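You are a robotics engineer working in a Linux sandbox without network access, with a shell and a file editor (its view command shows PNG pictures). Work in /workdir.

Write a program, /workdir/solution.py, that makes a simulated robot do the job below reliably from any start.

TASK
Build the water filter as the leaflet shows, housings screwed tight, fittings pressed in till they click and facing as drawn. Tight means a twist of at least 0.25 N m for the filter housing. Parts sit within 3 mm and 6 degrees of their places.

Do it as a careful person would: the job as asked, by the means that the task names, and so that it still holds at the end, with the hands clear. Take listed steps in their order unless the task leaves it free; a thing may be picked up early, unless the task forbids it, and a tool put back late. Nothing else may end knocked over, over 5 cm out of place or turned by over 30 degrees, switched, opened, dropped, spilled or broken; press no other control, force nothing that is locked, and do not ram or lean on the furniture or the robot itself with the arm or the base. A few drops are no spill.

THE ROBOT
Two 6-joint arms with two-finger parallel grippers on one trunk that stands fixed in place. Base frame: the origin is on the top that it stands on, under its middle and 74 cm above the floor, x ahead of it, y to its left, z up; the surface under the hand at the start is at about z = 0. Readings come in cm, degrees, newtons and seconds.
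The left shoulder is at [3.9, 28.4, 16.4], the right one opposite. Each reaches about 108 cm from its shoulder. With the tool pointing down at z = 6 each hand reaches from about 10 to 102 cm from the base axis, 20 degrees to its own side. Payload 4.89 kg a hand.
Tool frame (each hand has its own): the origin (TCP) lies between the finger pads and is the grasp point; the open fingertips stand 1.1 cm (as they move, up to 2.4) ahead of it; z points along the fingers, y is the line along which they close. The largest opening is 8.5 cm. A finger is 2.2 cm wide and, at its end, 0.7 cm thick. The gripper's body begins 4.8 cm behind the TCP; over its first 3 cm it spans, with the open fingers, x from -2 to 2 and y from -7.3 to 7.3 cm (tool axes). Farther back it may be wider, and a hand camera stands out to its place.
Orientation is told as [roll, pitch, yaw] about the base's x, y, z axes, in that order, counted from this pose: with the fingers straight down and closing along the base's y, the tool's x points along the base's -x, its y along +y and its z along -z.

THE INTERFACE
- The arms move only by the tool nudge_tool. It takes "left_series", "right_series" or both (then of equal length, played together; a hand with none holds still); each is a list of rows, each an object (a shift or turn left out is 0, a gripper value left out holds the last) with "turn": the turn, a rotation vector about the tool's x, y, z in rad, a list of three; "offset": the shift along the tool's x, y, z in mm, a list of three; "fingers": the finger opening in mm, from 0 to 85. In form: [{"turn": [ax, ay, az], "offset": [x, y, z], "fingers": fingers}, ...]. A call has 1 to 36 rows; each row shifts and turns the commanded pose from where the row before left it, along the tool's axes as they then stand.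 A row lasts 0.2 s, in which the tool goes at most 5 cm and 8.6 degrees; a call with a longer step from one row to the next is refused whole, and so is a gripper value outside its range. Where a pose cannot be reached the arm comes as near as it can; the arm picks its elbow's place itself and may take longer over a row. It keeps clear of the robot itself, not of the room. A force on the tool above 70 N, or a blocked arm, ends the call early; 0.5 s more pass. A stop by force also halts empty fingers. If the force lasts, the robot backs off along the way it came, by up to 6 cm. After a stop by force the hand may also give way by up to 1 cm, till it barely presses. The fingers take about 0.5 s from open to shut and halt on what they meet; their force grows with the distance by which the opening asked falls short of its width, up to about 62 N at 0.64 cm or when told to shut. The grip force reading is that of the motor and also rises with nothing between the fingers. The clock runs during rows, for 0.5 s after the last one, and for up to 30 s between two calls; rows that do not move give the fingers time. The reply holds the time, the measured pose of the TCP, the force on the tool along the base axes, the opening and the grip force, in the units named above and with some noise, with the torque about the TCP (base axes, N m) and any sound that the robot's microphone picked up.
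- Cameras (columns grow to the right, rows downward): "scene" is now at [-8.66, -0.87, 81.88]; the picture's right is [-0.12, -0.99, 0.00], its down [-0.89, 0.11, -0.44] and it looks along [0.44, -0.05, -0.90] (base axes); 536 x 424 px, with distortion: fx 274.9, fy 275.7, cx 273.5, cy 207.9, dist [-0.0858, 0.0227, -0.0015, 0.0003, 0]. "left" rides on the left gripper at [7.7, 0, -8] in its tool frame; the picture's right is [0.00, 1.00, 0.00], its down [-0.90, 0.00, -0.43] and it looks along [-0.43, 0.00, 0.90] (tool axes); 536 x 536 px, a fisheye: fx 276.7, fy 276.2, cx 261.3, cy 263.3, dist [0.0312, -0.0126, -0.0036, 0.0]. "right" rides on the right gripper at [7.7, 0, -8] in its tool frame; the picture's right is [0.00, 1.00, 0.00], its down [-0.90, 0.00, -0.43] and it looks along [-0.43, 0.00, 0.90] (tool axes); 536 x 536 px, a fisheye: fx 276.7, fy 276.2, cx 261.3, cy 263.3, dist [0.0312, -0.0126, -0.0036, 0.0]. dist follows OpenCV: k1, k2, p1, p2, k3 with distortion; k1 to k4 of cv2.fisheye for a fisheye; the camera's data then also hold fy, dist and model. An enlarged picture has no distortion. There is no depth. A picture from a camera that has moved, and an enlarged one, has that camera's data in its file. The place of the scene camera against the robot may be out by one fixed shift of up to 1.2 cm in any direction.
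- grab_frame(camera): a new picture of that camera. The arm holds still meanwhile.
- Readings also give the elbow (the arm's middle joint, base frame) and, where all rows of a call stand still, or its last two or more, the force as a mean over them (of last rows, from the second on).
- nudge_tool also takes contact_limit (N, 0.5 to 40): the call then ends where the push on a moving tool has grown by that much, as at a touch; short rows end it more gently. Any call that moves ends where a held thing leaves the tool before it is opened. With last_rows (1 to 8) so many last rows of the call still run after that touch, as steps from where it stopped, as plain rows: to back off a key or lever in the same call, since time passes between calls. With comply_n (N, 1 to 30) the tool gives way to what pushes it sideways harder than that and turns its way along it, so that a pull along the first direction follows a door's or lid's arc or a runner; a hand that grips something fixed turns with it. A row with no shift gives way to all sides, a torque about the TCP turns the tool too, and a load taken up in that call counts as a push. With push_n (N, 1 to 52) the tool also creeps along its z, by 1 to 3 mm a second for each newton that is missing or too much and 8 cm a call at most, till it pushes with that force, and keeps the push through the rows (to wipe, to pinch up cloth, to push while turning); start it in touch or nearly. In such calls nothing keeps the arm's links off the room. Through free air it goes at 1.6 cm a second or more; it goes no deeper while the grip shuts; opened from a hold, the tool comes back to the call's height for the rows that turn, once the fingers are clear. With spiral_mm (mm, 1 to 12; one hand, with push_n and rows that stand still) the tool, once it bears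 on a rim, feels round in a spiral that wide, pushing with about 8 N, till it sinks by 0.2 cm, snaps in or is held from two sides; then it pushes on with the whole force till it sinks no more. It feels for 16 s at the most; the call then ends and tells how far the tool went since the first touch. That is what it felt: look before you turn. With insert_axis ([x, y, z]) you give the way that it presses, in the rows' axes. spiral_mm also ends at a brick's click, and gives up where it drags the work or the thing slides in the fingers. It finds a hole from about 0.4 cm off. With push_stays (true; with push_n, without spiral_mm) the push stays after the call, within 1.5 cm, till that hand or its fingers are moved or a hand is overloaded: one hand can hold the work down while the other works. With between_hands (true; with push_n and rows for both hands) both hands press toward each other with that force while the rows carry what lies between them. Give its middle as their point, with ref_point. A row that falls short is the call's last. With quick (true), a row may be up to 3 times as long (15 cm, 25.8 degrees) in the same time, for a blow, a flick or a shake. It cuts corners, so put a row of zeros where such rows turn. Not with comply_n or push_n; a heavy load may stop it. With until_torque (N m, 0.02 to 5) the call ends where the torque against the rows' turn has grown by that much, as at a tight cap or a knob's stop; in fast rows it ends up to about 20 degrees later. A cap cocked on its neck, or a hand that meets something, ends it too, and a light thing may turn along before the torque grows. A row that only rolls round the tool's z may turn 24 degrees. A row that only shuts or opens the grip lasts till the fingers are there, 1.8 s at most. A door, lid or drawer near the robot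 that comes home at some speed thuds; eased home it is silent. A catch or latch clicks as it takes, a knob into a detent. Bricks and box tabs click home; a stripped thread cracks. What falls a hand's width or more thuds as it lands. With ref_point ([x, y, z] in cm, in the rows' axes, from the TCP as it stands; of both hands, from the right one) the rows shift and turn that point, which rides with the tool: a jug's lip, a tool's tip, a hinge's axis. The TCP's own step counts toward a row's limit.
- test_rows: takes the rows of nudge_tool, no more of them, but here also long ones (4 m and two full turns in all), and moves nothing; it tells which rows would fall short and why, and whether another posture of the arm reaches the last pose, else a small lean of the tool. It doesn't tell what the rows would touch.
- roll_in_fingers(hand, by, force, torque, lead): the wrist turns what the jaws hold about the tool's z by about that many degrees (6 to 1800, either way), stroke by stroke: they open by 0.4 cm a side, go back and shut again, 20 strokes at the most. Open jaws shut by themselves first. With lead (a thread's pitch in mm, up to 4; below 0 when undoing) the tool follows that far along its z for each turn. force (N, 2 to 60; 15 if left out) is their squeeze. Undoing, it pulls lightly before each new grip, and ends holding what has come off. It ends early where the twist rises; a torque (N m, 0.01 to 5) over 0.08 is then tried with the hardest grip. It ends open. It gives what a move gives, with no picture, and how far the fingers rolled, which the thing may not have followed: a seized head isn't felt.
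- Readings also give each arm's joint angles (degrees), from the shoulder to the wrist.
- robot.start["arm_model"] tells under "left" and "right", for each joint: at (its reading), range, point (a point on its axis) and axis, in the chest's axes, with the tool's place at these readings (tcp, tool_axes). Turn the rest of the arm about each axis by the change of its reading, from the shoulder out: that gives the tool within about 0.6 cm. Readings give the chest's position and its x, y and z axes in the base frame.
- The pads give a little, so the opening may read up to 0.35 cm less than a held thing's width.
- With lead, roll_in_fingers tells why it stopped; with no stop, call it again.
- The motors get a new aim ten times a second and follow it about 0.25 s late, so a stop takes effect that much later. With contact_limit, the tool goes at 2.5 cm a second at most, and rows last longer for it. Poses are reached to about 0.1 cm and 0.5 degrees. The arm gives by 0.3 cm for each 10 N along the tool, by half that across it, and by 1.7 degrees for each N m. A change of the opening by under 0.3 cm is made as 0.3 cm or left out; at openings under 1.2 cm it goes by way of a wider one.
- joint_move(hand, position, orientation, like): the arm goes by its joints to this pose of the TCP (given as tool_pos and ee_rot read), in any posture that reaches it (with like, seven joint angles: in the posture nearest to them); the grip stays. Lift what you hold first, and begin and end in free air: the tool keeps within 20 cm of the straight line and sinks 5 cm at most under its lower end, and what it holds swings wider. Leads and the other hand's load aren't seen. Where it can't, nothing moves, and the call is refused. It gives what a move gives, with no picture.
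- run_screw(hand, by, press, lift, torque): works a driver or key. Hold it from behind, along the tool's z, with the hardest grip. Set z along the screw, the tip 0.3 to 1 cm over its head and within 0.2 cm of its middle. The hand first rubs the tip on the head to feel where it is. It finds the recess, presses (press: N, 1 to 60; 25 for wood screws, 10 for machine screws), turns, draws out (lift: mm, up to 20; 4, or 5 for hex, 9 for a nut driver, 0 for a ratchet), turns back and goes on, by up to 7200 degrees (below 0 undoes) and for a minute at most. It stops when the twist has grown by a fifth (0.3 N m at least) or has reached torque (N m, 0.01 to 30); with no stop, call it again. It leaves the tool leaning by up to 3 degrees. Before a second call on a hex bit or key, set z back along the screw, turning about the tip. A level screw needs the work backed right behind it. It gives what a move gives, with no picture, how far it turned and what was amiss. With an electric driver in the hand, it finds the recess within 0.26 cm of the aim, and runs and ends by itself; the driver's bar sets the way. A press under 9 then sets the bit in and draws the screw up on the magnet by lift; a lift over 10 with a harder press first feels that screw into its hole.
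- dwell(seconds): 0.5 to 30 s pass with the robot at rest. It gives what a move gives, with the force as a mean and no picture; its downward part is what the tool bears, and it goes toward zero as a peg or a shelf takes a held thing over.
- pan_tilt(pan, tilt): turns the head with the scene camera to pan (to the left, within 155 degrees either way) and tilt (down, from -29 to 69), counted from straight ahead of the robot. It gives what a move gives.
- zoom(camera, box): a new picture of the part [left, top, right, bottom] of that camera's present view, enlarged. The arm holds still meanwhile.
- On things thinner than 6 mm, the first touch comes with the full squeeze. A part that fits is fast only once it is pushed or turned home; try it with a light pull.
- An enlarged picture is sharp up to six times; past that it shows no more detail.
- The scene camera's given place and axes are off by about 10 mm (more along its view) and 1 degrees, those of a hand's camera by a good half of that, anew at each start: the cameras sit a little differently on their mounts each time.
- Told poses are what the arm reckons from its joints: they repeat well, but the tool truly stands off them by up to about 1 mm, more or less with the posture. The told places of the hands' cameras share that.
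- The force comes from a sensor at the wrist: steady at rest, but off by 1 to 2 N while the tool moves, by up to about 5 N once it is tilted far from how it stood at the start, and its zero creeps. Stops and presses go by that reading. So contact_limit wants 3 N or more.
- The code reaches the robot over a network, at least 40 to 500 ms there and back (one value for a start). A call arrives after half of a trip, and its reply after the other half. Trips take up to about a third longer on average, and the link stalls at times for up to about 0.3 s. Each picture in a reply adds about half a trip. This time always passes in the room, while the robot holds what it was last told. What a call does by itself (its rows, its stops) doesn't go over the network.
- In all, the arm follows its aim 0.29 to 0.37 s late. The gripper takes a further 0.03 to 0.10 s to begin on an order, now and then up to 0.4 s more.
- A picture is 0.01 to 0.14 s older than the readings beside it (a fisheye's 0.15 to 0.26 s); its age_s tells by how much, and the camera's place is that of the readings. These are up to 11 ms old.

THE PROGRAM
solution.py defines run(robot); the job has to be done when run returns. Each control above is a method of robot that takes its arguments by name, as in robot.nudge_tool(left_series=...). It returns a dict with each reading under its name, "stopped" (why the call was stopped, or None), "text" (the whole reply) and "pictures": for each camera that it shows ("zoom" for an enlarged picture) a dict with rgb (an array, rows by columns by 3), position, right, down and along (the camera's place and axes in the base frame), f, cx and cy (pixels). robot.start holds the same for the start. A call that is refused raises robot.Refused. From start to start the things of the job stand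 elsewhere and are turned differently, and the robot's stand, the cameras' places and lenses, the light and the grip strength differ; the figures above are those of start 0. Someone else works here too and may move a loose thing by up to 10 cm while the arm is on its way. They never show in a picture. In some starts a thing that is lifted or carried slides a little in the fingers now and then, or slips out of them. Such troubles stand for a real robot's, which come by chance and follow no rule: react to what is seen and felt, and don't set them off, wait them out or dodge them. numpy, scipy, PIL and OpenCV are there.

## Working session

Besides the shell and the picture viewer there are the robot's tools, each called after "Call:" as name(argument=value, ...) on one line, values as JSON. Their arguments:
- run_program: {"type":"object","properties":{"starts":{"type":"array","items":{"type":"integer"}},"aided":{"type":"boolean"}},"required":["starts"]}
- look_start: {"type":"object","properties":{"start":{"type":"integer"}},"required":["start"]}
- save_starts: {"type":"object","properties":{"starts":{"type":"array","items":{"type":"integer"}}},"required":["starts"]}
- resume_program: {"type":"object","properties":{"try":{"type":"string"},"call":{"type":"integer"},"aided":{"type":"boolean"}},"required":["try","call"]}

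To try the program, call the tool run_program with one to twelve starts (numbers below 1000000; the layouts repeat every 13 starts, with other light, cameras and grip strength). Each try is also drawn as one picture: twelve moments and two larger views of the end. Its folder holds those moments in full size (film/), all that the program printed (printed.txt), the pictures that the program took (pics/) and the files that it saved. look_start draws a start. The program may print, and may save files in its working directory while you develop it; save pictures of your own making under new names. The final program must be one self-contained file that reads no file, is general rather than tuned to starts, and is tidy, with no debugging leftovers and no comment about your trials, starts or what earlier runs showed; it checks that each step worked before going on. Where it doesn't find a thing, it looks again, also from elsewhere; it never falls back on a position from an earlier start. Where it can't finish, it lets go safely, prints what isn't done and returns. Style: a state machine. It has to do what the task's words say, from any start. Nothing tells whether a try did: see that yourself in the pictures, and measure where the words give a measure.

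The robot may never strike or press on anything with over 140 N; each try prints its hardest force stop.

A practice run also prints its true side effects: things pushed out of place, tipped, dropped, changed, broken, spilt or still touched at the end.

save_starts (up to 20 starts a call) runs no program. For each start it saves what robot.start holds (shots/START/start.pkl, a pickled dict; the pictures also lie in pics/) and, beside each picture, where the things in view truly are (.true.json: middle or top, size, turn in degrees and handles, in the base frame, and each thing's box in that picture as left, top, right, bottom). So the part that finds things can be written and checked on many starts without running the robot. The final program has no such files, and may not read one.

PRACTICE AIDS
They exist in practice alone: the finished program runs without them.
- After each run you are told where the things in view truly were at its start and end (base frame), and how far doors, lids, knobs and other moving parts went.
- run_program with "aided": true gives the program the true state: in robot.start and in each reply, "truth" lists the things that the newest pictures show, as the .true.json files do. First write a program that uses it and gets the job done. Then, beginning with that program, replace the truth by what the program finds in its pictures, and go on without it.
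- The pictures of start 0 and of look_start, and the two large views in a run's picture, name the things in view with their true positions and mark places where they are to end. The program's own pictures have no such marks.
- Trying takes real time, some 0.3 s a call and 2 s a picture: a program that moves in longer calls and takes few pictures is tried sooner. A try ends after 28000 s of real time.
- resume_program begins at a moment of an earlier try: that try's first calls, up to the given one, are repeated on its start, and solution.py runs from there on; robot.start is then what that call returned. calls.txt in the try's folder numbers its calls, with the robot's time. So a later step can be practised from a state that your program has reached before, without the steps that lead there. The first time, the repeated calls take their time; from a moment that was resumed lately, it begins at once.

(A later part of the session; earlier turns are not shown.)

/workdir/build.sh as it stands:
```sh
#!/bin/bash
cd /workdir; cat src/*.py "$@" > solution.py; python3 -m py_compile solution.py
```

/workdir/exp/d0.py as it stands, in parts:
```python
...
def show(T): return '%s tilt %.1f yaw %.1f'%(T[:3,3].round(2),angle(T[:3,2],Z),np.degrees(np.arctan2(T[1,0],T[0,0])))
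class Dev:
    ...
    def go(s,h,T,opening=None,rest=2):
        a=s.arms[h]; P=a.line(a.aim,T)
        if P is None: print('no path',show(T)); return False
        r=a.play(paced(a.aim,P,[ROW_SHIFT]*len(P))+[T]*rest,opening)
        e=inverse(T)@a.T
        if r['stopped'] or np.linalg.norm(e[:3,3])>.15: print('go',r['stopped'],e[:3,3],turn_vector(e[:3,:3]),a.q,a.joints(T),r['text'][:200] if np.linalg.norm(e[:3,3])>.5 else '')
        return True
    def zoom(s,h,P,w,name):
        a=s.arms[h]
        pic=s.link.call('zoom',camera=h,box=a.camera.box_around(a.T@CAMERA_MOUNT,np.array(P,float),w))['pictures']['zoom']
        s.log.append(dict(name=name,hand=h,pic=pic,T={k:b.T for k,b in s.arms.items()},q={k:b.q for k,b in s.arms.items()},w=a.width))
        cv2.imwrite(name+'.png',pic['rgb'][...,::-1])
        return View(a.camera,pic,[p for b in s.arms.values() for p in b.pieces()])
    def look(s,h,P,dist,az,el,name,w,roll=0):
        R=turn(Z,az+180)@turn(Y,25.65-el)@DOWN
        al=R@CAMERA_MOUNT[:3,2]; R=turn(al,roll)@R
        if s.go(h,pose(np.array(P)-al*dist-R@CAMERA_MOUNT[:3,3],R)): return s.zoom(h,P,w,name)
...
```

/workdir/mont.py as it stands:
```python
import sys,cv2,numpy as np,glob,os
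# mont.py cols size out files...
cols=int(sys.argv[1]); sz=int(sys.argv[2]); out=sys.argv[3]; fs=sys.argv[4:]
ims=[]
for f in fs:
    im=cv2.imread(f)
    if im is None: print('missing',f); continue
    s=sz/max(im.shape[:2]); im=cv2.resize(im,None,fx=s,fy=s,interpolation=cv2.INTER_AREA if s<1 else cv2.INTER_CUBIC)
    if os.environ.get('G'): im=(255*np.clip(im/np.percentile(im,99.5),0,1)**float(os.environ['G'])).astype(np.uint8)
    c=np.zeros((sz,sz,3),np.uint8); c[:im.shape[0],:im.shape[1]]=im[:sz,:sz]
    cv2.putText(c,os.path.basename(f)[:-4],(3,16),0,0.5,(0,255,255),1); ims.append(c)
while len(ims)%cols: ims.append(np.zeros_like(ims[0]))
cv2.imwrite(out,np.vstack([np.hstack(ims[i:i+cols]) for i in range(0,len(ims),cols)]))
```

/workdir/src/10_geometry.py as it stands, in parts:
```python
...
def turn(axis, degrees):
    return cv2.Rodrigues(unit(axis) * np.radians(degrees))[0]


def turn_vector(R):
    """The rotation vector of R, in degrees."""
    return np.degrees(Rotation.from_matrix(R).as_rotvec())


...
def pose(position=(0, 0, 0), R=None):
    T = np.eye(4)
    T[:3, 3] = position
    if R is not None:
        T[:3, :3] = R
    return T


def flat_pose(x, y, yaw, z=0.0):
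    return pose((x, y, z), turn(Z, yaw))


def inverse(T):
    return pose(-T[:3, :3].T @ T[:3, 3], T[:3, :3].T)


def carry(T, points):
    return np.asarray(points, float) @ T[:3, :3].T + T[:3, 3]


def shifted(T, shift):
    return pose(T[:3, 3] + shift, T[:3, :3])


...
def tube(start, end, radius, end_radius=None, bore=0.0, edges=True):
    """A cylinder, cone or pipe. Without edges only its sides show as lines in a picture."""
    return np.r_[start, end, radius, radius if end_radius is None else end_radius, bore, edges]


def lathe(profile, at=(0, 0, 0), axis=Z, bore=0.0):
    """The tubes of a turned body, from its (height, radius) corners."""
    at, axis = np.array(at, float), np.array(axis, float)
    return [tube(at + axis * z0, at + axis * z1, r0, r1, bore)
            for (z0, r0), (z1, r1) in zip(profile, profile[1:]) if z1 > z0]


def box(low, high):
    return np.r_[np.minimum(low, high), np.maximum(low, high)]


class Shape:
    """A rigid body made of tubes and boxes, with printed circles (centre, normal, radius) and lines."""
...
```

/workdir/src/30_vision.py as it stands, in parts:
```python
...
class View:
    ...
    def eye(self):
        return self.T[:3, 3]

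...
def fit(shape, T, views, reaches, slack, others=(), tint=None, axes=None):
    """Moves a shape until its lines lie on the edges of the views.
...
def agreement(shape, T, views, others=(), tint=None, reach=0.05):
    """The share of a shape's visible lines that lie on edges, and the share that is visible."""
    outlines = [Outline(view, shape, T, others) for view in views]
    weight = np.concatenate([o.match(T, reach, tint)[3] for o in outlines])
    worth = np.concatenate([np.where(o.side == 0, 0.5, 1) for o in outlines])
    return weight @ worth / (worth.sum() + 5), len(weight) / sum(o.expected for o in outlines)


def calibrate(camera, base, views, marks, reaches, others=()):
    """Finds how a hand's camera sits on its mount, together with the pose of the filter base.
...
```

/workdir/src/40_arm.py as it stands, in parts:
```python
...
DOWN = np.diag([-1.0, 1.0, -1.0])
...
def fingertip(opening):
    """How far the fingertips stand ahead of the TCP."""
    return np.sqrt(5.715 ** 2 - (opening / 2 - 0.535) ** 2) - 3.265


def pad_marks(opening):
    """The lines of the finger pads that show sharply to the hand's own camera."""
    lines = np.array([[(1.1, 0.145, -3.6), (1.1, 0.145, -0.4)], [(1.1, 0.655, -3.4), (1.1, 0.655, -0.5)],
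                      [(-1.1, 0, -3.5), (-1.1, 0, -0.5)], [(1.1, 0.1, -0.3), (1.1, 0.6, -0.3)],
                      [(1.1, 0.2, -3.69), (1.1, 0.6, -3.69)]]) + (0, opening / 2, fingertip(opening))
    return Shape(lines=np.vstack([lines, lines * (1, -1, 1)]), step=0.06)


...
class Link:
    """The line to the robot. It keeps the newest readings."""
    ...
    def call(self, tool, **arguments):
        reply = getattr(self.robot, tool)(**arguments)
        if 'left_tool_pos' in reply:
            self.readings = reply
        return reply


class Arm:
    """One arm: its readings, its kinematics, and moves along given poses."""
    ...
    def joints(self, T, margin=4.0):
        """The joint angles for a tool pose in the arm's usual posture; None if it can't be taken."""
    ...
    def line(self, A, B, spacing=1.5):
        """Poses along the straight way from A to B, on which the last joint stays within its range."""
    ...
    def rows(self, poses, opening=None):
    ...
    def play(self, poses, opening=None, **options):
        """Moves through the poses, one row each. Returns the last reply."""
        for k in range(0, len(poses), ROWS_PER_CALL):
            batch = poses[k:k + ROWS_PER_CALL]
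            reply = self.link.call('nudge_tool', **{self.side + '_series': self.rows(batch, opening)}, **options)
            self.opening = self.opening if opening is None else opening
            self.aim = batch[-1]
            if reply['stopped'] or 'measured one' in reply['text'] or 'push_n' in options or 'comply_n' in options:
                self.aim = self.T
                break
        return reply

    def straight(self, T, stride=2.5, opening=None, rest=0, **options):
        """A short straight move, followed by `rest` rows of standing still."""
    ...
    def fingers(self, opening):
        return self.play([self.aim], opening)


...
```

```bash
cd /workdir; cat > src/20_parts.py <<'E'
# ---------------------------------------------------------------------------------------- parts

SLAB_TOP, BOSS_TOP, SOCKET_TOP, BOARD_TOP = 3.2, 5.0, 4.6, 1.0
STAGES = {'white': -8.5, 'black': 0.0, 'green': 8.5}
PORTS = {'elbow': (-14.3, -2.4), 'gauge': (-14.3, 2.4), 'knob': (14.3, -2.7), 'spout': (14.3, 2.0)}


def base_shape():
    tubes, circles = [], []
    for x in STAGES.values():
        tubes += lathe([(SLAB_TOP, 2.2), (BOSS_TOP, 2.2)], (x, 0, 0), bore=1.825)
        tubes += lathe([(SLAB_TOP, 0.625), (4.53, 0.625), (4.65, 0.505)], (x, 0, 0))
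        circles.append((np.array([x, -3.7, 3.25]), Z, 0.714))
    for port, outer, bore in (('elbow', 1.0, 0.575), ('gauge', 0.85, 0.425), ('spout', 1.1, 0.675)):
        tubes += lathe([(SLAB_TOP, outer), (SOCKET_TOP - 0.08, outer)], PORTS[port] + (0,), bore=bore)
        tubes.append(tube(PORTS[port] + (SOCKET_TOP - 0.08,), PORTS[port] + (SOCKET_TOP,), outer))
    tubes += lathe([(SLAB_TOP, 0.9), (3.84, 0.9), (3.84, 0.4), (4.95, 0.4), (5.05, 0.3)], PORTS['knob'] + (0,))
    return Shape(tubes, [box((-17, -4.8, 0), (17, 4.8, SLAB_TOP))], circles)


def board_shape(holders, rail_middle, rail_gap, rail_length):
    x, y = rail_middle
    rails = [box((x + side * rail_gap - 0.28, y - rail_length, BOARD_TOP), (x + side * rail_gap + 0.28, y + rail_length, 1.8))
             for side in (-1, 1)]
    return Shape([tube((x, y, BOARD_TOP), (x, y, top), r, bore=bore) for x, y, top, r, bore in holders],
                 [box((-12, -12, 0), (12, 12, BOARD_TOP))] + rails, box_edges=True, step=0.4)


def spout_shape():
    bend = np.radians(np.arange(0, 181, 20))
    way = [(0, 0, 4.2)] + [(3 - 3 * np.cos(a), 0, 13.15 + 3 * np.sin(a)) for a in bend] + [(6, 0, 11.7)]
    return Shape(lathe([(0, 0.55), (0.1, 0.65), (1.2, 0.65), (1.2, 1.0), (3.2, 1.0), (4.2, 0.5)])
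                 + [tube(a, b, 0.5, edges=False) for a, b in zip(way, way[1:])], circles=[(np.array(way[-1]), Z, 0.5)])


BASE = base_shape()
BOARDS = {'left': board_shape([(-0.2, y, 2.0, 1.0, 0.65) for y in (-7.8, 0, 7.8)], (-7.8, 0), 1.5, 11.1),
          'right': board_shape([(-7.8, 6, 2.6, 0.95, 0.575), (-7.8, 0, 2.6, 0.78, 0.425), (-0.5, 7.2, 3.6, 1.4, 1.05)],
                               (-7.8, -7.4), 0.95, 2.4)}
GASKET = Shape(lathe([(0, 2.68), (0.5, 2.68)], bore=2.25), step=0.2)
CARTRIDGE = Shape(lathe([(0, 1.65), (8.5, 1.65)], bore=0.675), step=0.2)
PLUG = Shape(lathe([(0, 0.52), (0.1, 0.62), (0.8, 0.62), (0.8, 1.49), (1.1, 1.49), (1.1, 0.79), (2.3, 0.79)]), step=0.12)
HOUSING = Shape(lathe([(0, 2.63), (1.9, 2.63)], bore=2.25) + lathe([(1.9, 2.63), (9.5, 2.63), (10, 2.15)]))
ELBOW = Shape(lathe([(0, 0.47), (0.08, 0.55), (1.2, 0.55), (1.2, 1.0), (3.9, 1.0), (4.2, 0.7)])
              + [tube((0.7, 0, 3.03), (2.8, 0, 3.03), 0.79, edges=False), tube((2.8, 0, 3.03), (3.08, 0, 3.03), 0.6)],
              circles=[(np.array([2.8, 0, 3.03]), X, 0.79)], step=0.15)
GAUGE = Shape(lathe([(0, 0.38), (1.2, 0.38)]) + [tube((0, 0, 1.2), (0, 0, 2.4), 0.66, edges=False),
                                                 tube((-0.85, 0, 4.2), (0.85, 0, 4.2), 1.89)], step=0.15)
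KNOB = Shape(lathe([(0, 1.22), (1.85, 1.22), (2.0, 1.1)]), circles=[(np.zeros(3), Z, 0.45)], step=0.13)
COLLAR = Shape(lathe([(0, 1.65), (0.95, 1.65)], bore=1.14), step=0.15)
SPOUT = spout_shape()


E
cat > tt.py <<'E'
import json,glob
def truth(s):
    T={}
    for f in sorted(glob.glob(f'/workdir/shots/{s}/pics/*.true.json')):
        for t in json.load(open(f))['things']: T[(t['name'],tuple(t['centre']))]=t
    return list(T.values())
if __name__=='__main__':
  for s in range(13):
    print(s,' '.join('%s%s(%.0f,%.0f,%.1f)'%((t['name'].split()[0][:2] if 'cartridge' in t['name'] and 'plug' not in t['name'] else t['name'].split()[-1][:2].upper()),'/%d'%t['tilt'] if t.get('tilt') else '',*t['centre'])+('y%d'%t['yaw'] if 'base' in t['name'] else '') for t in truth(s) if 'gasket' not in t['name']))
E
python3 tt.py
```

```text
0 BA(28,-3,2.5)y160 wh(44,31,5.3) PL/56(50,39,1.4) bl(35,31,5.3) PL(37,25,2.2) gr(40,37,5.3) PL(39,18,2.2) CO(29,-43,2.3) HO(45,-27,6.0) HO(45,-36,6.0) HO/90(46,-45,3.7) EL/90(36,-22,1.4) GA/90(31,-28,1.9)
1 BA(32,-1,2.5)y-142 wh(44,28,5.3) PL(37,36,2.4) bl(45,23,5.3) PL/41(51,32,1.2) gr(42,38,5.3) PL(37,21,2.4) CO(29,-43,2.3) HO/90(44,-27,3.7) HO/90(41,-36,3.7) HO/104(49,-45,3.6) EL/123(48,-34,1.9) GA/90(31,-38,1.9)
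2 BA(28,-1,2.5)y-36 wh(49,25,5.3) PL(43,36,2.2) bl(42,18,5.3) PL(43,25,2.2) gr/90(37,45,1.6) PL(48,36,2.2) CO(29,-43,2.3) HO/90(47,-25,3.7) HO/90(47,-36,3.7) HO/90(49,-45,3.7) EL(29,-28,3.5) GA/90(30,-37,1.9)
3 BA(25,-2,2.5)y-146 wh(47,28,5.3) PL(40,33,2.2) bl(44,21,5.3) PL(37,27,2.4) gr/90(46,45,1.7) PL/10(37,21,2.2) CO(30,-41,2.3) HO/90(46,-24,3.7) HO(46,-34,6.0) HO/90(47,-46,3.7) EL/90(32,-27,1.9) GA(30,-33,4.4)
4 BA(26,-8,2.5)y-11 wh(47,26,5.3) PL/9(36,27,2.2) bl/90(42,47,1.6) PL(45,21,2.2) gr(41,34,5.3) PL(42,28,2.2) CO(29,-43,2.3) HO/90(43,-19,2.7) HO/80(50,-35,3.5) HO/90(48,-43,3.7) EL/90(31,-26,1.9) GA/90(36,-47,1.9)
5 BA(32,-6,2.5)y-160 wh(46,25,5.3) PL(37,35,2.4) bl(46,16,5.3) PL(44,37,2.2) gr(49,37,5.3) PL(38,20,2.4) CO(30,-42,2.3) HO(46,-27,6.0) HO/90(48,-35,3.7) HO/90(44,-46,3.7) EL/90(32,-28,1.9) GA/90(33,-35,1.9)
6 BA(25,-6,2.5)y161 wh(39,28,5.3) PL(34,40,2.2) bl(38,21,5.3) PL(33,29,2.4) gr(34,34,5.3) PL(32,24,2.2) CO(24,-43,2.3) HO/90(33,-45,3.7) HO/90(38,-27,3.7) HO/90(43,-43,3.7) EL/90(40,-34,1.9) GA/90(27,-27,1.9)
7 BA(26,-0,2.5)y-179 wh(44,17,5.3) PL(39,30,2.2) bl(46,23,5.3) PL/7(50,40,1.2) gr(47,30,5.3) PL/122(36,14,1.2) HO/90(46,-26,3.7) HO(45,-36,6.0) HO/90(48,-44,3.7) EL/90(29,-28,1.9) GA/90(40,-38,1.9) SP/1(37,-32,9.6)
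8 BA(31,5,2.5)y19 wh(49,48,5.3) PL/10(37,48,2.2) bl/90(47,21,1.7) PL/10(37,37,2.2) gr(43,43,5.3) PL(43,35,2.2) CO(29,-33,2.3) HO/90(48,-3,2.7) HO(44,-25,6.0) HO/90(47,-36,3.7) EL/90(31,-17,1.9) GA/90(29,-23,1.9)
9 BA(26,-3,2.5)y-39 wh(48,28,5.3) PL(39,31,2.2) bl(43,20,5.3) PL(37,26,2.2) gr(44,40,5.3) PL/7(50,34,1.2) CO(29,-43,2.3) HO/90(44,-25,3.7) HO/90(48,-33,3.7) HO/90(48,-44,3.7) EL/90(34,-23,1.4) GA/90(41,-44,1.9)
10 BA(32,-2,2.5)y-20 wh(45,25,5.3) PL(40,37,2.2) bl/90(42,7,1.7) PL/8(50,28,1.2) gr(38,20,5.3) PL/7(50,36,1.2) CO(32,-47,2.3) HO/90(44,-29,3.7) HO(48,-39,6.0) HO/100(54,-49,3.4) EL/90(35,-33,1.9) GA/90(33,-28,1.9)
11 BA(24,-3,2.5)y22 wh(41,36,5.3) PL(36,37,2.2) bl(41,27,5.3) PL/41(40,20,1.2) gr(34,24,5.3) PL/8(38,46,1.2) CO(24,-38,2.3) HO(40,-22,6.0) HO(40,-30,6.0) HO/90(36,-40,3.7) EL(24,-23,3.5) GA(24,-30,4.4)
12 BA(29,6,2.5)y-32 wh(47,41,5.3) PL(36,41,2.2) bl(40,27,5.3) PL(42,48,2.2) gr(47,28,5.3) PL(42,42,2.2) CO(30,-35,2.3) HO(45,-19,6.0) HO/90(49,-29,3.7) HO/90(42,-37,3.7) EL/90(34,-12,0.9) GA/90(33,-20,1.9)
```

```bash
cd /workdir
cat > exp/d1.py <<'E'

def tool_down(yaw): return turn(Z,yaw)@DOWN
def brief(r,h): return 'z%.2f F%s T%s w%.2f g%.0f %s %s'%(r[h+'_tool_pos'][2],np.array(r[h+'_force']),np.array(r[h+'_wrist_torque']),r[h+'_grip_width'],r[h+'_grip_force'],r['stopped'] or '',r.get('sound',''))
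def extra(r): return ' | '.join(l for l in r['text'].split('\n') if l and not l.split(':')[0].strip().startswith(('left_','right_','time_s','chest','head')))[:400]
class Dev2(Dev):
    def __init__(s,robot,state=None):
        if state:
            st=pickle.load(open('/workdir/shots/%d/start.pkl'%state[0],'rb')); now=robot.start
            class R: start=st
            s.link=Link(R); s.arms={h:Arm(s.link,h) for h in('left','right')}; s.link.robot=robot; s.link.readings=now; s.log=[]
            s.S=pickle.load(open(state[1],'rb'))
            for h,a in s.arms.items(): a.aim=a.T; a.opening=a.width; a.camera.fix=s.S.get('fix'+h,np.eye(4))
        else: Dev.__init__(s,robot); s.S={}
    def calib(s,h,B):
        a=s.arms[h]; c=carry(B,[0,0,4]); a.fingers(5)
        vs=[s.look(h,c+[4,0,0],dist,az,el,f'{h}cal{i}',w) for i,(az,el,dist,w) in enumerate([(180,0,45,40),(100,35,38,38),(260,35,38,38)])]
        s.go(h,pose([26,18*a.outward,32],DOWN)); m=s.zoom(h,carry(a.T,[0,0,.5]),10,h+'pad'); m.robot_pieces=[]
        B=calibrate(a.camera,B,vs,[],[1,.6,.4,.25,.15,.08]); B=calibrate(a.camera,B,vs,[(m,pad_marks(a.width),a.T)],[.12,.08,.05,.04])
        print('calib',h,show(B),a.camera.fix[:3,3],turn_vector(a.camera.fix[:3,:3]),agreement(BASE,B,vs)); s.S['B'+h]=B; s.S['fix'+h]=a.camera.fix; return B
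    def near(s,h,shape,T,name,slack=(.5,.5,.05,1,1,5),tint=None,looks=((180,0,26),(150,30,26))):
        c=carry(T,shape.centre); vs=[s.look(h,c,d,az,el,f'{name}{i}',2.4*shape.size+2) for i,(az,el,d) in enumerate(looks)]
        T=fit(shape,T,vs,[.3,.15,.08,.05],slack,tint=tint); print(name,show(T),agreement(shape,T,vs,tint=tint)); return T
    def inhand(s,h,shape,G,name,tint=None,slack=(.4,.1,.2,3,6,3)):
        a=s.arms[h]; a.straight(a.aim,rest=1); T=a.T@G; v=s.zoom(h,carry(T,shape.centre),2.4*shape.size+2,name)
        T=fit(shape,T,[v],[.2,.1,.05,.04],slack,tint=tint,axes=a.T[:3,:3]); G2=inverse(a.T)@T
        print(name,'shift',G2[:3,3]-G[:3,3],'turn',turn_vector(G2[:3,:3]@G[:3,:3].T),agreement(shape,T,[v],tint=tint)); return G2
    def save(s): Dev.save(s); pickle.dump(s.S,open('S.pkl','wb'))
E
cat > exp/e4.py <<'E'
def run(robot):
    d=Dev2(robot); TT=robot.start['truth']; h='left'; a=d.arms[h]
    def get(n): return sorted([t for t in TT if n in t['name']],key=lambda t:t['centre'][1])
    d.go('right',pose([40,-42,40],DOWN))
    b=get('base')[0]; B=d.calib(h,flat_pose(*b['centre'][:2],b['yaw']))
    def vertical(T,z,**k): return a.straight(shifted(T,Z*(z-T[2,3])),**k)
    for i,(w,x) in enumerate([(5.25,-8.5),(5.1,0),(4.8,8.5)]):
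        g=get('gasket')[i]; T=d.near(h,GASKET,pose(g['centre'][:2]+[1.8]),f'g{i}_',tint=(1,-1,0),looks=((180,0,26),(200,20,26)))
        P=pose([*T[:2,3],1.7+fingertip(5.3)],tool_down(0 if i else 60))
        d.go(h,shifted(P,Z*18),6.2); print(brief(vertical(P,P[2,3],rest=2),h))
        print('close',brief(a.fingers(w),h)); G=inverse(a.T)@T
        print('lift',brief(vertical(P,8,rest=1),h)); vertical(P,22)
        Q=B@pose([x,0,SLAB_TOP]); Pp=pose(Q[:3,3]+[0,0,0],tool_down(0)); Pp=shifted(Pp,-Pp[:3,:3]@G[:3,3])
        d.go(h,shifted(Pp,Z*17)); vertical(Pp,Pp[2,3]+3); G=d.inhand(h,GASKET,G,f'gh{i}',(1,-1,0))
        Pp=pose(Q[:3,3],tool_down(0)); Pp=shifted(Pp,-Pp[:3,:3]@G[:3,3]); vertical(Pp,Pp[2,3]+2.3,rest=1)
        for z in(1.8,1.4,1.0,.5,.15):
            r=vertical(Pp,Pp[2,3]+z,rest=2,contact_limit=5); print(z,brief(r,h),extra(r))
            if r['stopped']: break
        d.zoom(h,Q[:3,3],9,f'gp{i}'); print(brief(a.fingers(6.4),h)); vertical(Pp,12,rest=2); d.zoom(h,Q[:3,3],9,f'gq{i}'); vertical(Pp,22)
    for i,(n,x) in enumerate(STAGES.items()):
        g=get(n+' filter')[0]; T=d.near(h,CARTRIDGE,pose(g['centre'][:2]+[1.0]),f'c{i}_',looks=((180,0,32),(200,20,32)))
        P=pose([*T[:2,3],8.6],tool_down(60))
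        d.go(h,shifted(P,Z*14),4.4); vertical(P,P[2,3],rest=2)
        print('close',brief(a.fingers(3.3-[.2,.4,.7][i]),h)); G=inverse(a.T)@T
        print('lift',brief(vertical(P,24,rest=1),h))
        Q=B@pose([x,0,SLAB_TOP]); Pp=pose(Q[:3,3],tool_down(0)); Pp=shifted(Pp,-Pp[:3,:3]@G[:3,3])
        d.go(h,shifted(Pp,Z*13)); vertical(Pp,Pp[2,3]+3); G=d.inhand(h,CARTRIDGE,G,f'ch{i}')
        Pp=pose(Q[:3,3],tool_down(0)); Pp=shifted(Pp,-Pp[:3,:3]@G[:3,3]+X*[0,.12,.25][i]); vertical(Pp,Pp[2,3]+2.3,rest=1)
        for z in(1.7,1.3,1.0,.5,.15,-.1,-.4):
            r=vertical(Pp,Pp[2,3]+z,rest=2,contact_limit=12); print(z,'%.2f'%(a.T[2,3]-Pp[2,3]),brief(r,h),extra(r))
            if r['stopped']: break
        a.fingers(4.6); vertical(Pp,24,rest=2); d.zoom(h,Q[:3,3]+Z*4,14,f'cq{i}')
    d.save()
E
./build.sh exp/d0.py exp/d1.py exp/e4.py
```

```text
(no output)
```

Call:
run_program(starts=[11], aided=true)

```text
start 11: the program ran to its end; ended at 217 s after 151 calls; force stops 0; side effects: none; picture: runs/009_start11/film.png
truly, at the start (base frame, cm): water filter base middle [23.9, -3.1, 2.5], turned 22.0 degrees; red gasket middle [24.2, 41.3, 2.1], turned -90.0 degrees; white filter cartridge middle [41.0, 35.8, 5.3], turned -121.0 degrees; blue cartridge plug middle [35.8, 37.2, 2.2], turned 176.0 degrees; red gasket middle [24.2, 33.5, 2.1], turned -90.0 degrees; black filter cartridge middle [40.8, 26.8, 5.3], turned 1.0 degrees; blue cartridge plug middle [40.3, 19.8, 1.2], turned 43.0 degrees; red gasket middle [24.2, 25.7, 2.1], turned -90.0 degrees; green filter cartridge middle [34.1, 24.2, 5.3], turned -97.0 degrees; blue cartridge plug middle [38.3, 46.5, 1.2], turned -67.0 degrees; spout collar middle [24.2, -38.0, 2.3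], turned -90.0 degrees; filter housing middle [39.8, -22.1, 6.0], turned -90.0 degrees; filter housing middle [39.8, -30.5, 6.0], turned -90.0 degrees; filter housing middle [36.1, -39.8, 3.7], turned 91.0 degrees; inlet elbow middle [24.2, -23.4, 3.5], turned -90.0 degrees; pressure gauge middle [24.2, -30.5, 4.4], turned -90.0 degrees
truly, at the end (base frame, cm): water filter base middle [23.9, -3.1, 2.5], turned 22.0 degrees; red gasket middle [24.2, 41.3, 2.1], turned -90.0 degrees; white filter cartridge middle [41.0, 35.8, 5.3], turned -121.0 degrees; blue cartridge plug middle [35.8, 37.2, 2.2], turned 176.0 degrees; red gasket middle [24.2, 33.5, 2.1], turned -90.0 degrees; black filter cartridge middle [40.8, 26.8, 5.3], turned 1.0 degrees; blue cartridge plug middle [40.3, 19.8, 1.2], turned 43.0 degrees; red gasket middle [24.2, 25.7, 2.1], turned -90.0 degrees; green filter cartridge middle [34.1, 24.2, 5.3], turned -97.0 degrees; blue cartridge plug middle [38.3, 46.5, 1.2], turned -67.0 degrees; spout collar middle [24.2, -38.0, 2.3], turned -90.0 degrees; filter housing middle [39.8, -22.1, 6.0], turned -90.0 degrees; filter housing middle [39.8, -30.5, 6.0], turned -90.0 degrees; filter housing middle [36.1, -39.8, 3.7], turned 91.0 degrees; inlet elbow middle [24.2, -23.4, 3.5], turned -90.0 degrees; pressure gauge middle [24.2, -30.5, 4.4], turned -90.0 degrees
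78 104.161  73.058  87.47    5.285] time_s: 187.1
left_tool_pos: [41.17, 31.32, 46.42]
left_ee_rot: [-0.4, 26.5, -14.0]
left_force: [0.0, -0.3, 0.9]
left_mean force: [0.07, 0.6, 1.1]
left_wrist_torque: [0.05, -0.06, -0.04]
left_grip_wid
go None [ -4.308   7.161 -20.381] [-1.204  0.883 14.118] [ -6.7 -22.9  88.7  59.2  89.8  -0.8] [ 10.149 -27.684 121.309  88.745  87.167  30.03 ] time_s: 189.4
left_tool_pos: [33.74, 31.69, 46.46]
left_ee_rot: [-0.3, 6.5, 5.8]
left_force: [-0.1, 0.3, 0.3]
left_mean force: [0.03, 0.31, 0.37]
left_wrist_torque: [-0.01, -0.02, 0.02]
left_grip_widt
c2_ [34.08 24.2   1.  ] tilt 0.4 yaw -0.4 (np.float64(0.8002278838204199), np.float64(1.0))
go None [ -8.618   0.817 -19.76 ] [-0.632  1.033 14.004] [ -6.7 -23.2  96.4  72.1  89.7  39.3] [  8.568 -24.952 126.899 101.956  90.001  68.569] time_s: 192.0
left_tool_pos: [37.68, 32.07, 42.36]
left_ee_rot: [0.5, 1.1, 46.0]
left_force: [-0.6, -0.1, 0.6]
left_mean force: [-0.55, 0.02, 0.66]
left_wrist_torque: [0.01, -0.09, 0.0]
left_grip_widt
close z28.39 F[0.1 0.  0.5] T[0.01 0.01 0.01] w2.63 g0  
lift z43.84 F[-0.1  0.3 -0.6] T[-0.02 -0.02  0.  ] w2.63 g0  
go None [  1.214   7.362 -19.904] [ 0.275  1.044 14.096] [26.7 10.4 30.2 39.7 89.4 12.6] [34.14   1.624 75.027 76.66  90.001 34.141] time_s: 200.7
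left_tool_pos: [38.11, 10.56, 63.62]
left_ee_rot: [-0.4, 1.0, -14.1]
left_force: [0.2, 0.2, 0.0]
left_mean force: [-0.81, -0.13, 0.92]
left_wrist_torque: [-0.01, 0.02, 0.01]
left_grip_wi
ch2 shift [ 0.02  -0.03   0.003] turn [0.482 0.38  0.009] (np.float64(0.10882127776731657), np.float64(1.0))
1.7 21.58 z52.30 F[-0.8 -0.4  0.4] T[ 0.08 -0.12  0.  ] w2.63 g0   left joints allow a turn about the tool's z of: [180.0, -160.0]
1.3 21.20 z51.92 F[-0.1  0.   0.4] T[ 0.01 -0.02  0.01] w2.63 g0   left joints allow a turn about the tool's z of: [180.0, -160.0]
1.0 20.87 z51.59 F[-0.4  0.4  0.7] T[-0.04 -0.05  0.02] w2.63 g0   left joints allow a turn about the tool's z of: [180.0, -160.0]
0.5 20.40 z51.12 F[-0.1 -0.5  0.3] T[ 0.1  -0.01  0.01] w2.63 g0   left joints allow a turn about the tool's z of: [180.0, -160.0]
0.15 20.06 z50.78 F[-0.2 -0.3  0.6] T[ 0.06 -0.03  0.02] w2.63 g0   left joints allow a turn about the tool's z of: [180.0, -160.0]
-0.1 19.82 z50.54 F[ 0.1 -0.1  0. ] T[0.03 0.02 0.03] w2.63 g0   left joints allow a turn about the tool's z of: [180.0, -160.0]
-0.4 19.48 z50.20 F[-0.2  0.5  0.3] T[-0.07 -0.04  0.02] w2.63 g0   left joints allow a turn about the tool's z of: [180.0, -160.0]
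```

```bash
cd /workdir; head -c 2500 runs/009_start11/printed.txt; head -20 runs/009_start11/calls.txt | cut -c1-220
```

```text
calib left [23.95 -3.14  0.  ] tilt 0.0 yaw 21.3 [ 0.064 -0.035  0.062] [-0.278  0.23   1.291] (np.float64(0.8605256992043999), np.float64(1.0))
g0_ [24.2  25.69  1.82] tilt 0.6 yaw 0.0 (np.float64(0.8368285796930183), np.float64(1.0))
z3.80 F[-0.3  0.   1.1] T[ 0.02 -0.04  0.02] w6.24 g0  
close z3.81 F[-0.6  0.   2. ] T[ 0.05 -0.03  0.03] w5.24 g1  
lift z8.03 F[-0.4  0.5 -0.1] T[-0.06 -0.06  0.02] w5.24 g0  
gh0 shift [ 0.044  0.005 -0.022] turn [-0.214 -2.145 -0.013] (np.float64(0.1816193958893099), np.float64(0.9276595744680851))
1.8 z7.04 F[-0.4  0.   0.2] T[ 0.02 -0.06  0.02] w5.24 g0   left joints allow a turn about the tool's z of: [230.0, -110.0]
1.4 z6.63 F[0.2 0.7 0.8] T[-0.07  0.02  0.03] w5.24 g0   left joints allow a turn about the tool's z of: [230.0, -110.0]
1.0 z6.22 F[0.  0.1 0.9] T[0.   0.   0.01] w5.24 g0   left joints allow a turn about the tool's z of: [230.0, -110.0]
0.5 z5.73 F[-0.2 -0.2  0.3] T[ 0.05 -0.04  0.02] w5.24 g0   left joints allow a turn about the tool's z of: [230.0, -110.0]
0.15 z5.43 F[-0.6  0.   1. ] T[ 0.02 -0.08  0.01] w5.24 g0   left joints allow a turn about the tool's z of: [230.0, -110.0]
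z5.43 F[-0.6 -0.1  0.7] T[ 0.04 -0.09  0.01] w6.44 g0  
g1_ [24.21 33.49  1.82] tilt 0.4 yaw -0.0 (np.float64(0.8571626801473312), np.float64(0.9612903225806452))
z13.60 F[-0.3 -0.2  1. ] T[ 0.04 -0.04  0.  ] w6.13 g0  
close z13.61 F[-0.2  0.3  0.5] T[-0.02 -0.03  0.  ] w5.12 g0  
lift z17.93 F[-0.2  0.2 -0.3] T[-0.01 -0.02 -0.01] w5.12 g0  
go None [-0.049 -0.047 -9.92 ] [0.  0.  0.3] [52.2 -2.4 81.7 79.3 90.  52. ] [52.246 -3.29  97.126 93.845 90.001 52.248] time_s: 70.3
left_tool_pos: [24.03, -3.17, 41.91]
left_ee_rot: [0.0, 0.0, -0.3]
left_force: [-0.5, 0.3, 0.4]
left_mean force: [-0.42, -0.02, 0.55]
left_wrist_torque: [-0.01, -0.04, 0.0]
left_grip_widt
gh1 shift [ 0.027 -0.002 -0.005] turn [-0.084 -0.28  -0.002] (np.float64(0.1339033716772474), np.float64(1.0))
1.8 z26.73 F[-0.2 -0.1  0.4] T[ 0.02 -0.03  0.02] w5.12 g0   left joints allow a turn about the tool's z of: [220.0, -120.0]
1.4 z26.33 F[-0.8  0.2  1. ] T[ 0.   -0.1   0.02] w5.12 g0   left joints allow a turn about the tool's z of: [220.0, -120.0]
1.0 z25.89 F[0.1 0.6 0.8] T[-0.06  0.02  0.02] w5.12 g0   left joints allow a turn about the tool's z of: [220.0, -120.0]
0.5 z25.37 F[-0.4  0.   0.6] T[ 0.01 -0.07  0.03] w5.12 g0   left joints allow a turn about the tool's z of: [220.0, -120.0]
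0.15 z25.08 F[-0.5 -0.1  0.7] T[ 0.03 -0.07  0.03] w5.12 g0   left joint1 2.5 s nudge_tool
2 3.6 s nudge_tool
3 6.3 s nudge_tool
4 6.5 s zoom
5 10.1 s nudge_tool
6 10.2 s zoom
7 16.3 s nudge_tool
8 16.4 s zoom
9 20.0 s nudge_tool
10 20.1 s zoom
11 22.5 s nudge_tool
12 22.7 s zoom
13 24.9 s nudge_tool
14 25.0 s zoom
15 27.5 s nudge_tool
16 30.2 s nudge_tool
17 31.3 s nudge_tool
18 32.6 s nudge_tool
19 34.5 s nudge_tool
20 37.7 s nudge_tool
```

```bash
cd /workdir; sed -n 28,45p runs/009_start11/calls.txt; cat > exp/e5.py <<'E'
def run(robot):
    r=robot.start; print(r['text']); print({k:v for k,v in r.items() if k not in('text','truth','pictures')}.keys())
    import os; print(os.getcwd(), os.path.exists('/workdir/runs/009_start11/S.pkl'))
E
./build.sh exp/e5.py
```

```text
28 47.6 s nudge_tool
29 48.9 s nudge_tool
30 49.0 s zoom
31 50.2 s nudge_tool
32 51.9 s nudge_tool
33 52.1 s zoom
34 53.9 s nudge_tool
35 57.0 s nudge_tool
36 57.2 s zoom
37 59.4 s nudge_tool
38 59.5 s zoom
39 61.4 s nudge_tool
40 62.9 s nudge_tool
41 64.0 s nudge_tool
42 65.3 s nudge_tool
43 67.2 s nudge_tool
44 70.3 s nudge_tool
45 72.2 s nudge_tool
```

Call:
resume_program(try="009_start11", call=40, aided=true)

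```text
start 11: the program ran to its end; ended at 63 s after 0 calls; force stops 0; side effects: none; picture: runs/010_start11/film.png
truly, at the start (base frame, cm): water filter base middle [23.9, -3.1, 2.5], turned 22.0 degrees; red gasket middle [24.2, 41.3, 2.1], turned -90.0 degrees; white filter cartridge middle [41.0, 35.8, 5.3], turned -121.0 degrees; blue cartridge plug middle [35.8, 37.2, 2.2], turned 176.0 degrees; red gasket middle [24.2, 33.5, 2.1], turned -90.0 degrees; black filter cartridge middle [40.8, 26.8, 5.3], turned 1.0 degrees; blue cartridge plug middle [40.3, 19.8, 1.2], turned 43.0 degrees; red gasket middle [24.2, 25.7, 2.1], turned -90.0 degrees; green filter cartridge middle [34.1, 24.2, 5.3], turned -97.0 degrees; blue cartridge plug middle [38.3, 46.5, 1.2], turned -67.0 degrees; spout collar middle [24.2, -38.0, 2.3], turned -90.0 degrees; filter housing middle [39.8, -22.1, 6.0], turned -90.0 degrees; filter housing middle [39.8, -30.5, 6.0], turned -90.0 degrees; filter housing middle [36.1, -39.8, 3.7], turned 91.0 degrees; inlet elbow middle [24.2, -23.4, 3.5], turned -90.0 degrees; pressure gauge middle [24.2, -30.5, 4.4], turned -90.0 degrees
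truly, at the end (base frame, cm): water filter base middle [23.9, -3.1, 2.5], turned 22.0 degrees; red gasket middle [24.2, 41.3, 2.1], turned -90.0 degrees; white filter cartridge middle [41.0, 35.8, 5.3], turned -121.0 degrees; blue cartridge plug middle [35.8, 37.2, 2.2], turned 176.0 degrees; red gasket middle [24.2, 33.5, 2.1], turned -90.0 degrees; black filter cartridge middle [40.8, 26.8, 5.3], turned 1.0 degrees; blue cartridge plug middle [40.3, 19.8, 1.2], turned 43.0 degrees; red gasket middle [24.2, 25.7, 2.1], turned -90.0 degrees; green filter cartridge middle [34.1, 24.2, 5.3], turned -97.0 degrees; blue cartridge plug middle [38.3, 46.5, 1.2], turned -67.0 degrees; spout collar middle [24.2, -38.0, 2.3], turned -90.0 degrees; filter housing middle [39.8, -22.1, 6.0], turned -90.0 degrees; filter housing middle [39.8, -30.5, 6.0], turned -90.0 degrees; filter housing middle [36.1, -39.8, 3.7], turned 91.0 degrees; inlet elbow middle [24.2, -23.4, 3.5], turned -90.0 degrees; pressure gauge middle [24.2, -30.5, 4.4], turned -90.0 degrees
time_s: 62.9
left_tool_pos: [24.25, 33.45, 13.6]
left_ee_rot: [-0.3, -0.1, 0.1]
left_force: [-0.3, -0.2, 1.0]
left_wrist_torque: [0.04, -0.04, 0.0]
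left_grip_width: 6.13
left_grip_force: 0.0
left_joint angles: [-17.0, -53.3, 0.0, 149.1, 95.9, 89.7, -16.9]
left_elbow: [-26.4, 31.41, 41.78]
left hand out of reach, approached as far as the arm can: row 4 (row 4: the arm would meet the robot's body; short by 0.8 cm and 0.0 degrees)
right_tool_pos: [40.04, -41.99, 39.99]
right_ee_rot: [0.2, 0.2, -0.2]
right_force: [0.0, 0.9, 0.4]
right_wrist_torque: [-0.1, 0.0, 0.0]
right_grip_width: 8.51
right_grip_force: 0.1
right_joint angles: [-23.2, -23.3, 0.0, 100.3, 76.8, 89.9, -23.0]
right_elbow: [-9.21, -34.71, 55.39]
left joints allow a turn about the tool's z of: [40.0, 0.0]
chest position: [-0.0, -0.02, 16.39]
chest axes: [[1.0, 0.0, 0.0], [0.0, 1.0, 0.0], [0.0, 0.0, 1.0]]
head pan, tilt: [4.2, 60.9]
dict_keys(['stopped', 'time_s', 'left_tool_pos', 'left_ee_rot', 'left_force', 'left_wrist_torque', 'left_grip_width', 'left_grip_force', 'left_joint angles', 'left_elbow', 'left hand out of reach, approached as far as the arm can', 'right_tool_pos', 'right_ee_rot', 'right_force', 'right_wrist_torque', 'right_grip_width', 'right_grip_force', 'right_joint angles', 'right_elbow', "left joints allow a turn about the tool's z of", 'chest position', 'chest axes', 'head pan, tilt', 'arm_model'])
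/workdir/runs/010_start11 True
```

```bash
cd /workdir; R=runs/009_start11; G=0.7 python3 mont.py 5 320 v/a.png $R/g0_0.png $R/g0_1.png $R/gh0.png $R/gp0.png $R/gq0.png $R/film/*
```

```text
(no output)
```

View /workdir/v/a.png

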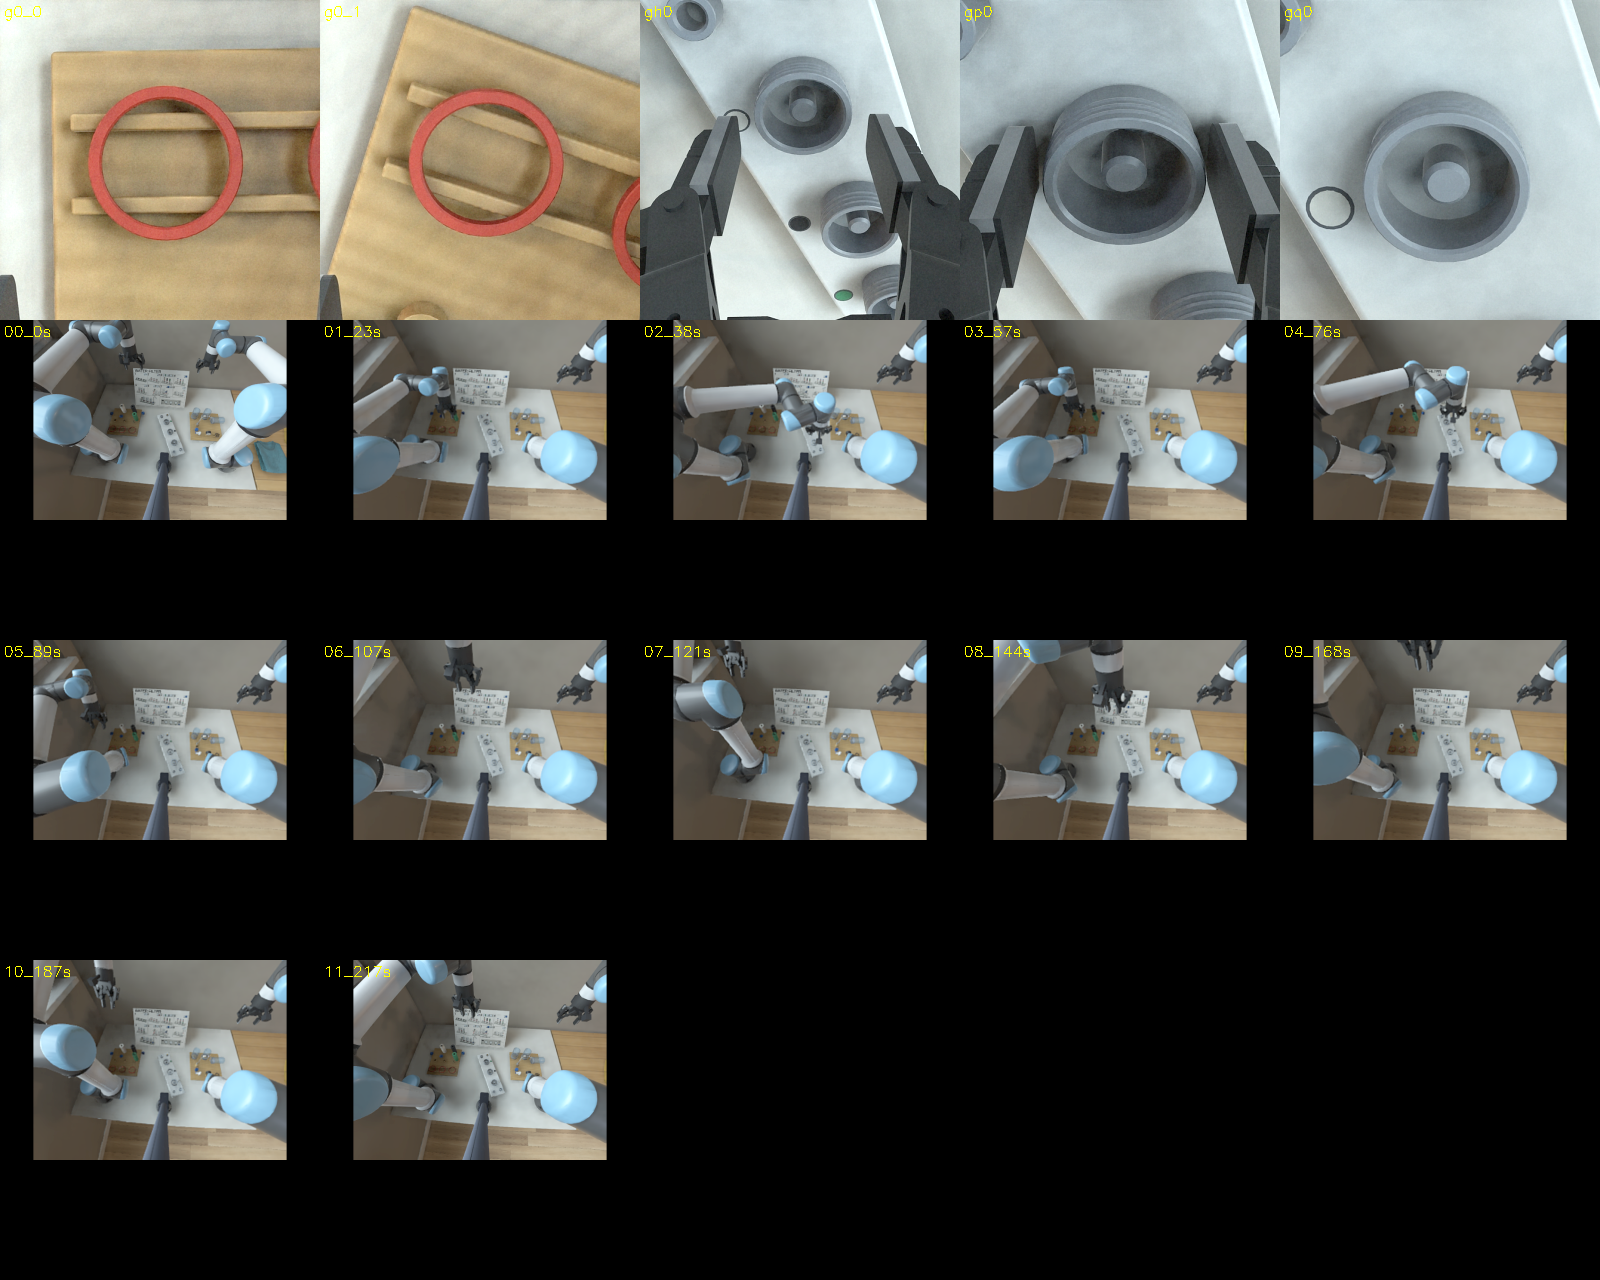

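```bash
cd /workdir; python3 - <<'E'
s=open('src/40_arm.py').read()
s=s.replace("""if reply['stopped'] or 'measured one' in reply['text'] or""","""if reply['stopped'] or 'measured one' in reply['text'] or 'out of reach' in reply['text'] or""")
open('src/40_arm.py','w').write(s)
E
cat > exp/e6.py <<'E'
def run(robot):
    d=Dev2(robot); rng=np.random.default_rng(0); out=[]
    for h,o in(('left','right'),('right','left')):
        a=d.arms[h]; s=a.outward
        d.go(o,pose([42,-s*40,40],DOWN)); d.go(h,pose([42,s*20,34],DOWN))
        n=0
        while n<260:
            p=[rng.uniform(4,34),s*rng.uniform(-14,48),rng.uniform(3,30)]
            az=rng.uniform(0,360); R=turn([np.cos(az),np.sin(az),0],rng.choice([0,rng.uniform(0,60)]))@tool_down(rng.uniform(-180,180))
            T=pose(p,R); H=pose([42,s*20,34],R)
            P1=a.line(a.aim,H); P2=a.line(H,T,.7)
            if P1 is None or P2 is None or any(a.joints(t) is None for t in P2): continue
            A=[P1[i] for i in np.linspace(0,len(P1)-1,7).astype(int)[1:]]; B=[P2[i] for i in np.unique(np.round(np.linspace(.25,1,30)*(len(P2)-1)).astype(int))]
            try: r=d.link.call('test_rows',**{h+'_series':a.rows(A+B)})
            except robot.Refused as e: print(e); continue
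            out.append((h,A+B,r['text'],d.arms[o].q)); n+=1
    pickle.dump(out,open('self.pkl','wb'))
    for x in out[:6]: print(x[2][:400])
E
./build.sh exp/d0.py exp/d1.py exp/e6.py
```

```text
(no output)
```

Call:
run_program(starts=[11], aided=true)

```text
start 11: the program ran to its end; ended at 114 s after 524 calls; force stops 0; side effects: none; picture: runs/011_start11/film.png
truly, at the start (base frame, cm): water filter base middle [23.9, -3.1, 2.5], turned 22.0 degrees; red gasket middle [24.2, 41.3, 2.1], turned -90.0 degrees; white filter cartridge middle [41.0, 35.8, 5.3], turned -121.0 degrees; blue cartridge plug middle [35.8, 37.2, 2.2], turned 176.0 degrees; red gasket middle [24.2, 33.5, 2.1], turned -90.0 degrees; black filter cartridge middle [40.8, 26.8, 5.3], turned 1.0 degrees; blue cartridge plug middle [40.3, 19.8, 1.2], turned 43.0 degrees; red gasket middle [24.2, 25.7, 2.1], turned -90.0 degrees; green filter cartridge middle [34.1, 24.2, 5.3], turned -97.0 degrees; blue cartridge plug middle [38.3, 46.5, 1.2], turned -67.0 degrees; spout collar middle [24.2, -38.0, 2.3], turned -90.0 degrees; filter housing middle [39.8, -22.1, 6.0], turned -90.0 degrees; filter housing middle [39.8, -30.5, 6.0], turned -90.0 degrees; filter housing middle [36.1, -39.8, 3.7], turned 91.0 degrees; inlet elbow middle [24.2, -23.4, 3.5], turned -90.0 degrees; pressure gauge middle [24.2, -30.5, 4.4], turned -90.0 degrees
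truly, at the end (base frame, cm): water filter base middle [23.9, -3.1, 2.5], turned 22.0 degrees; red gasket middle [24.2, 41.3, 2.1], turned -90.0 degrees; white filter cartridge middle [41.0, 35.8, 5.3], turned -121.0 degrees; blue cartridge plug middle [35.8, 37.2, 2.2], turned 176.0 degrees; red gasket middle [24.2, 33.5, 2.1], turned -90.0 degrees; black filter cartridge middle [40.8, 26.8, 5.3], turned 1.0 degrees; blue cartridge plug middle [40.3, 19.8, 1.2], turned 43.0 degrees; red gasket middle [24.2, 25.7, 2.1], turned -90.0 degrees; green filter cartridge middle [34.1, 24.2, 5.3], turned -97.0 degrees; blue cartridge plug middle [38.3, 46.5, 1.2], turned -67.0 degrees; spout collar middle [24.2, -38.0, 2.3], turned -90.0 degrees; filter housing middle [39.8, -22.1, 6.0], turned -90.0 degrees; filter housing middle [39.8, -30.5, 6.0], turned -90.0 degrees; filter housing middle [36.1, -39.8, 3.7], turned 91.0 degrees; inlet elbow middle [24.2, -23.4, 3.5], turned -90.0 degrees; pressure gauge middle [24.2, -30.5, 4.4], turned -90.0 degrees
every row is in reach
every row is in reach
every row is in reach
every row is in reach
every row is in reach
every row is in reach
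```

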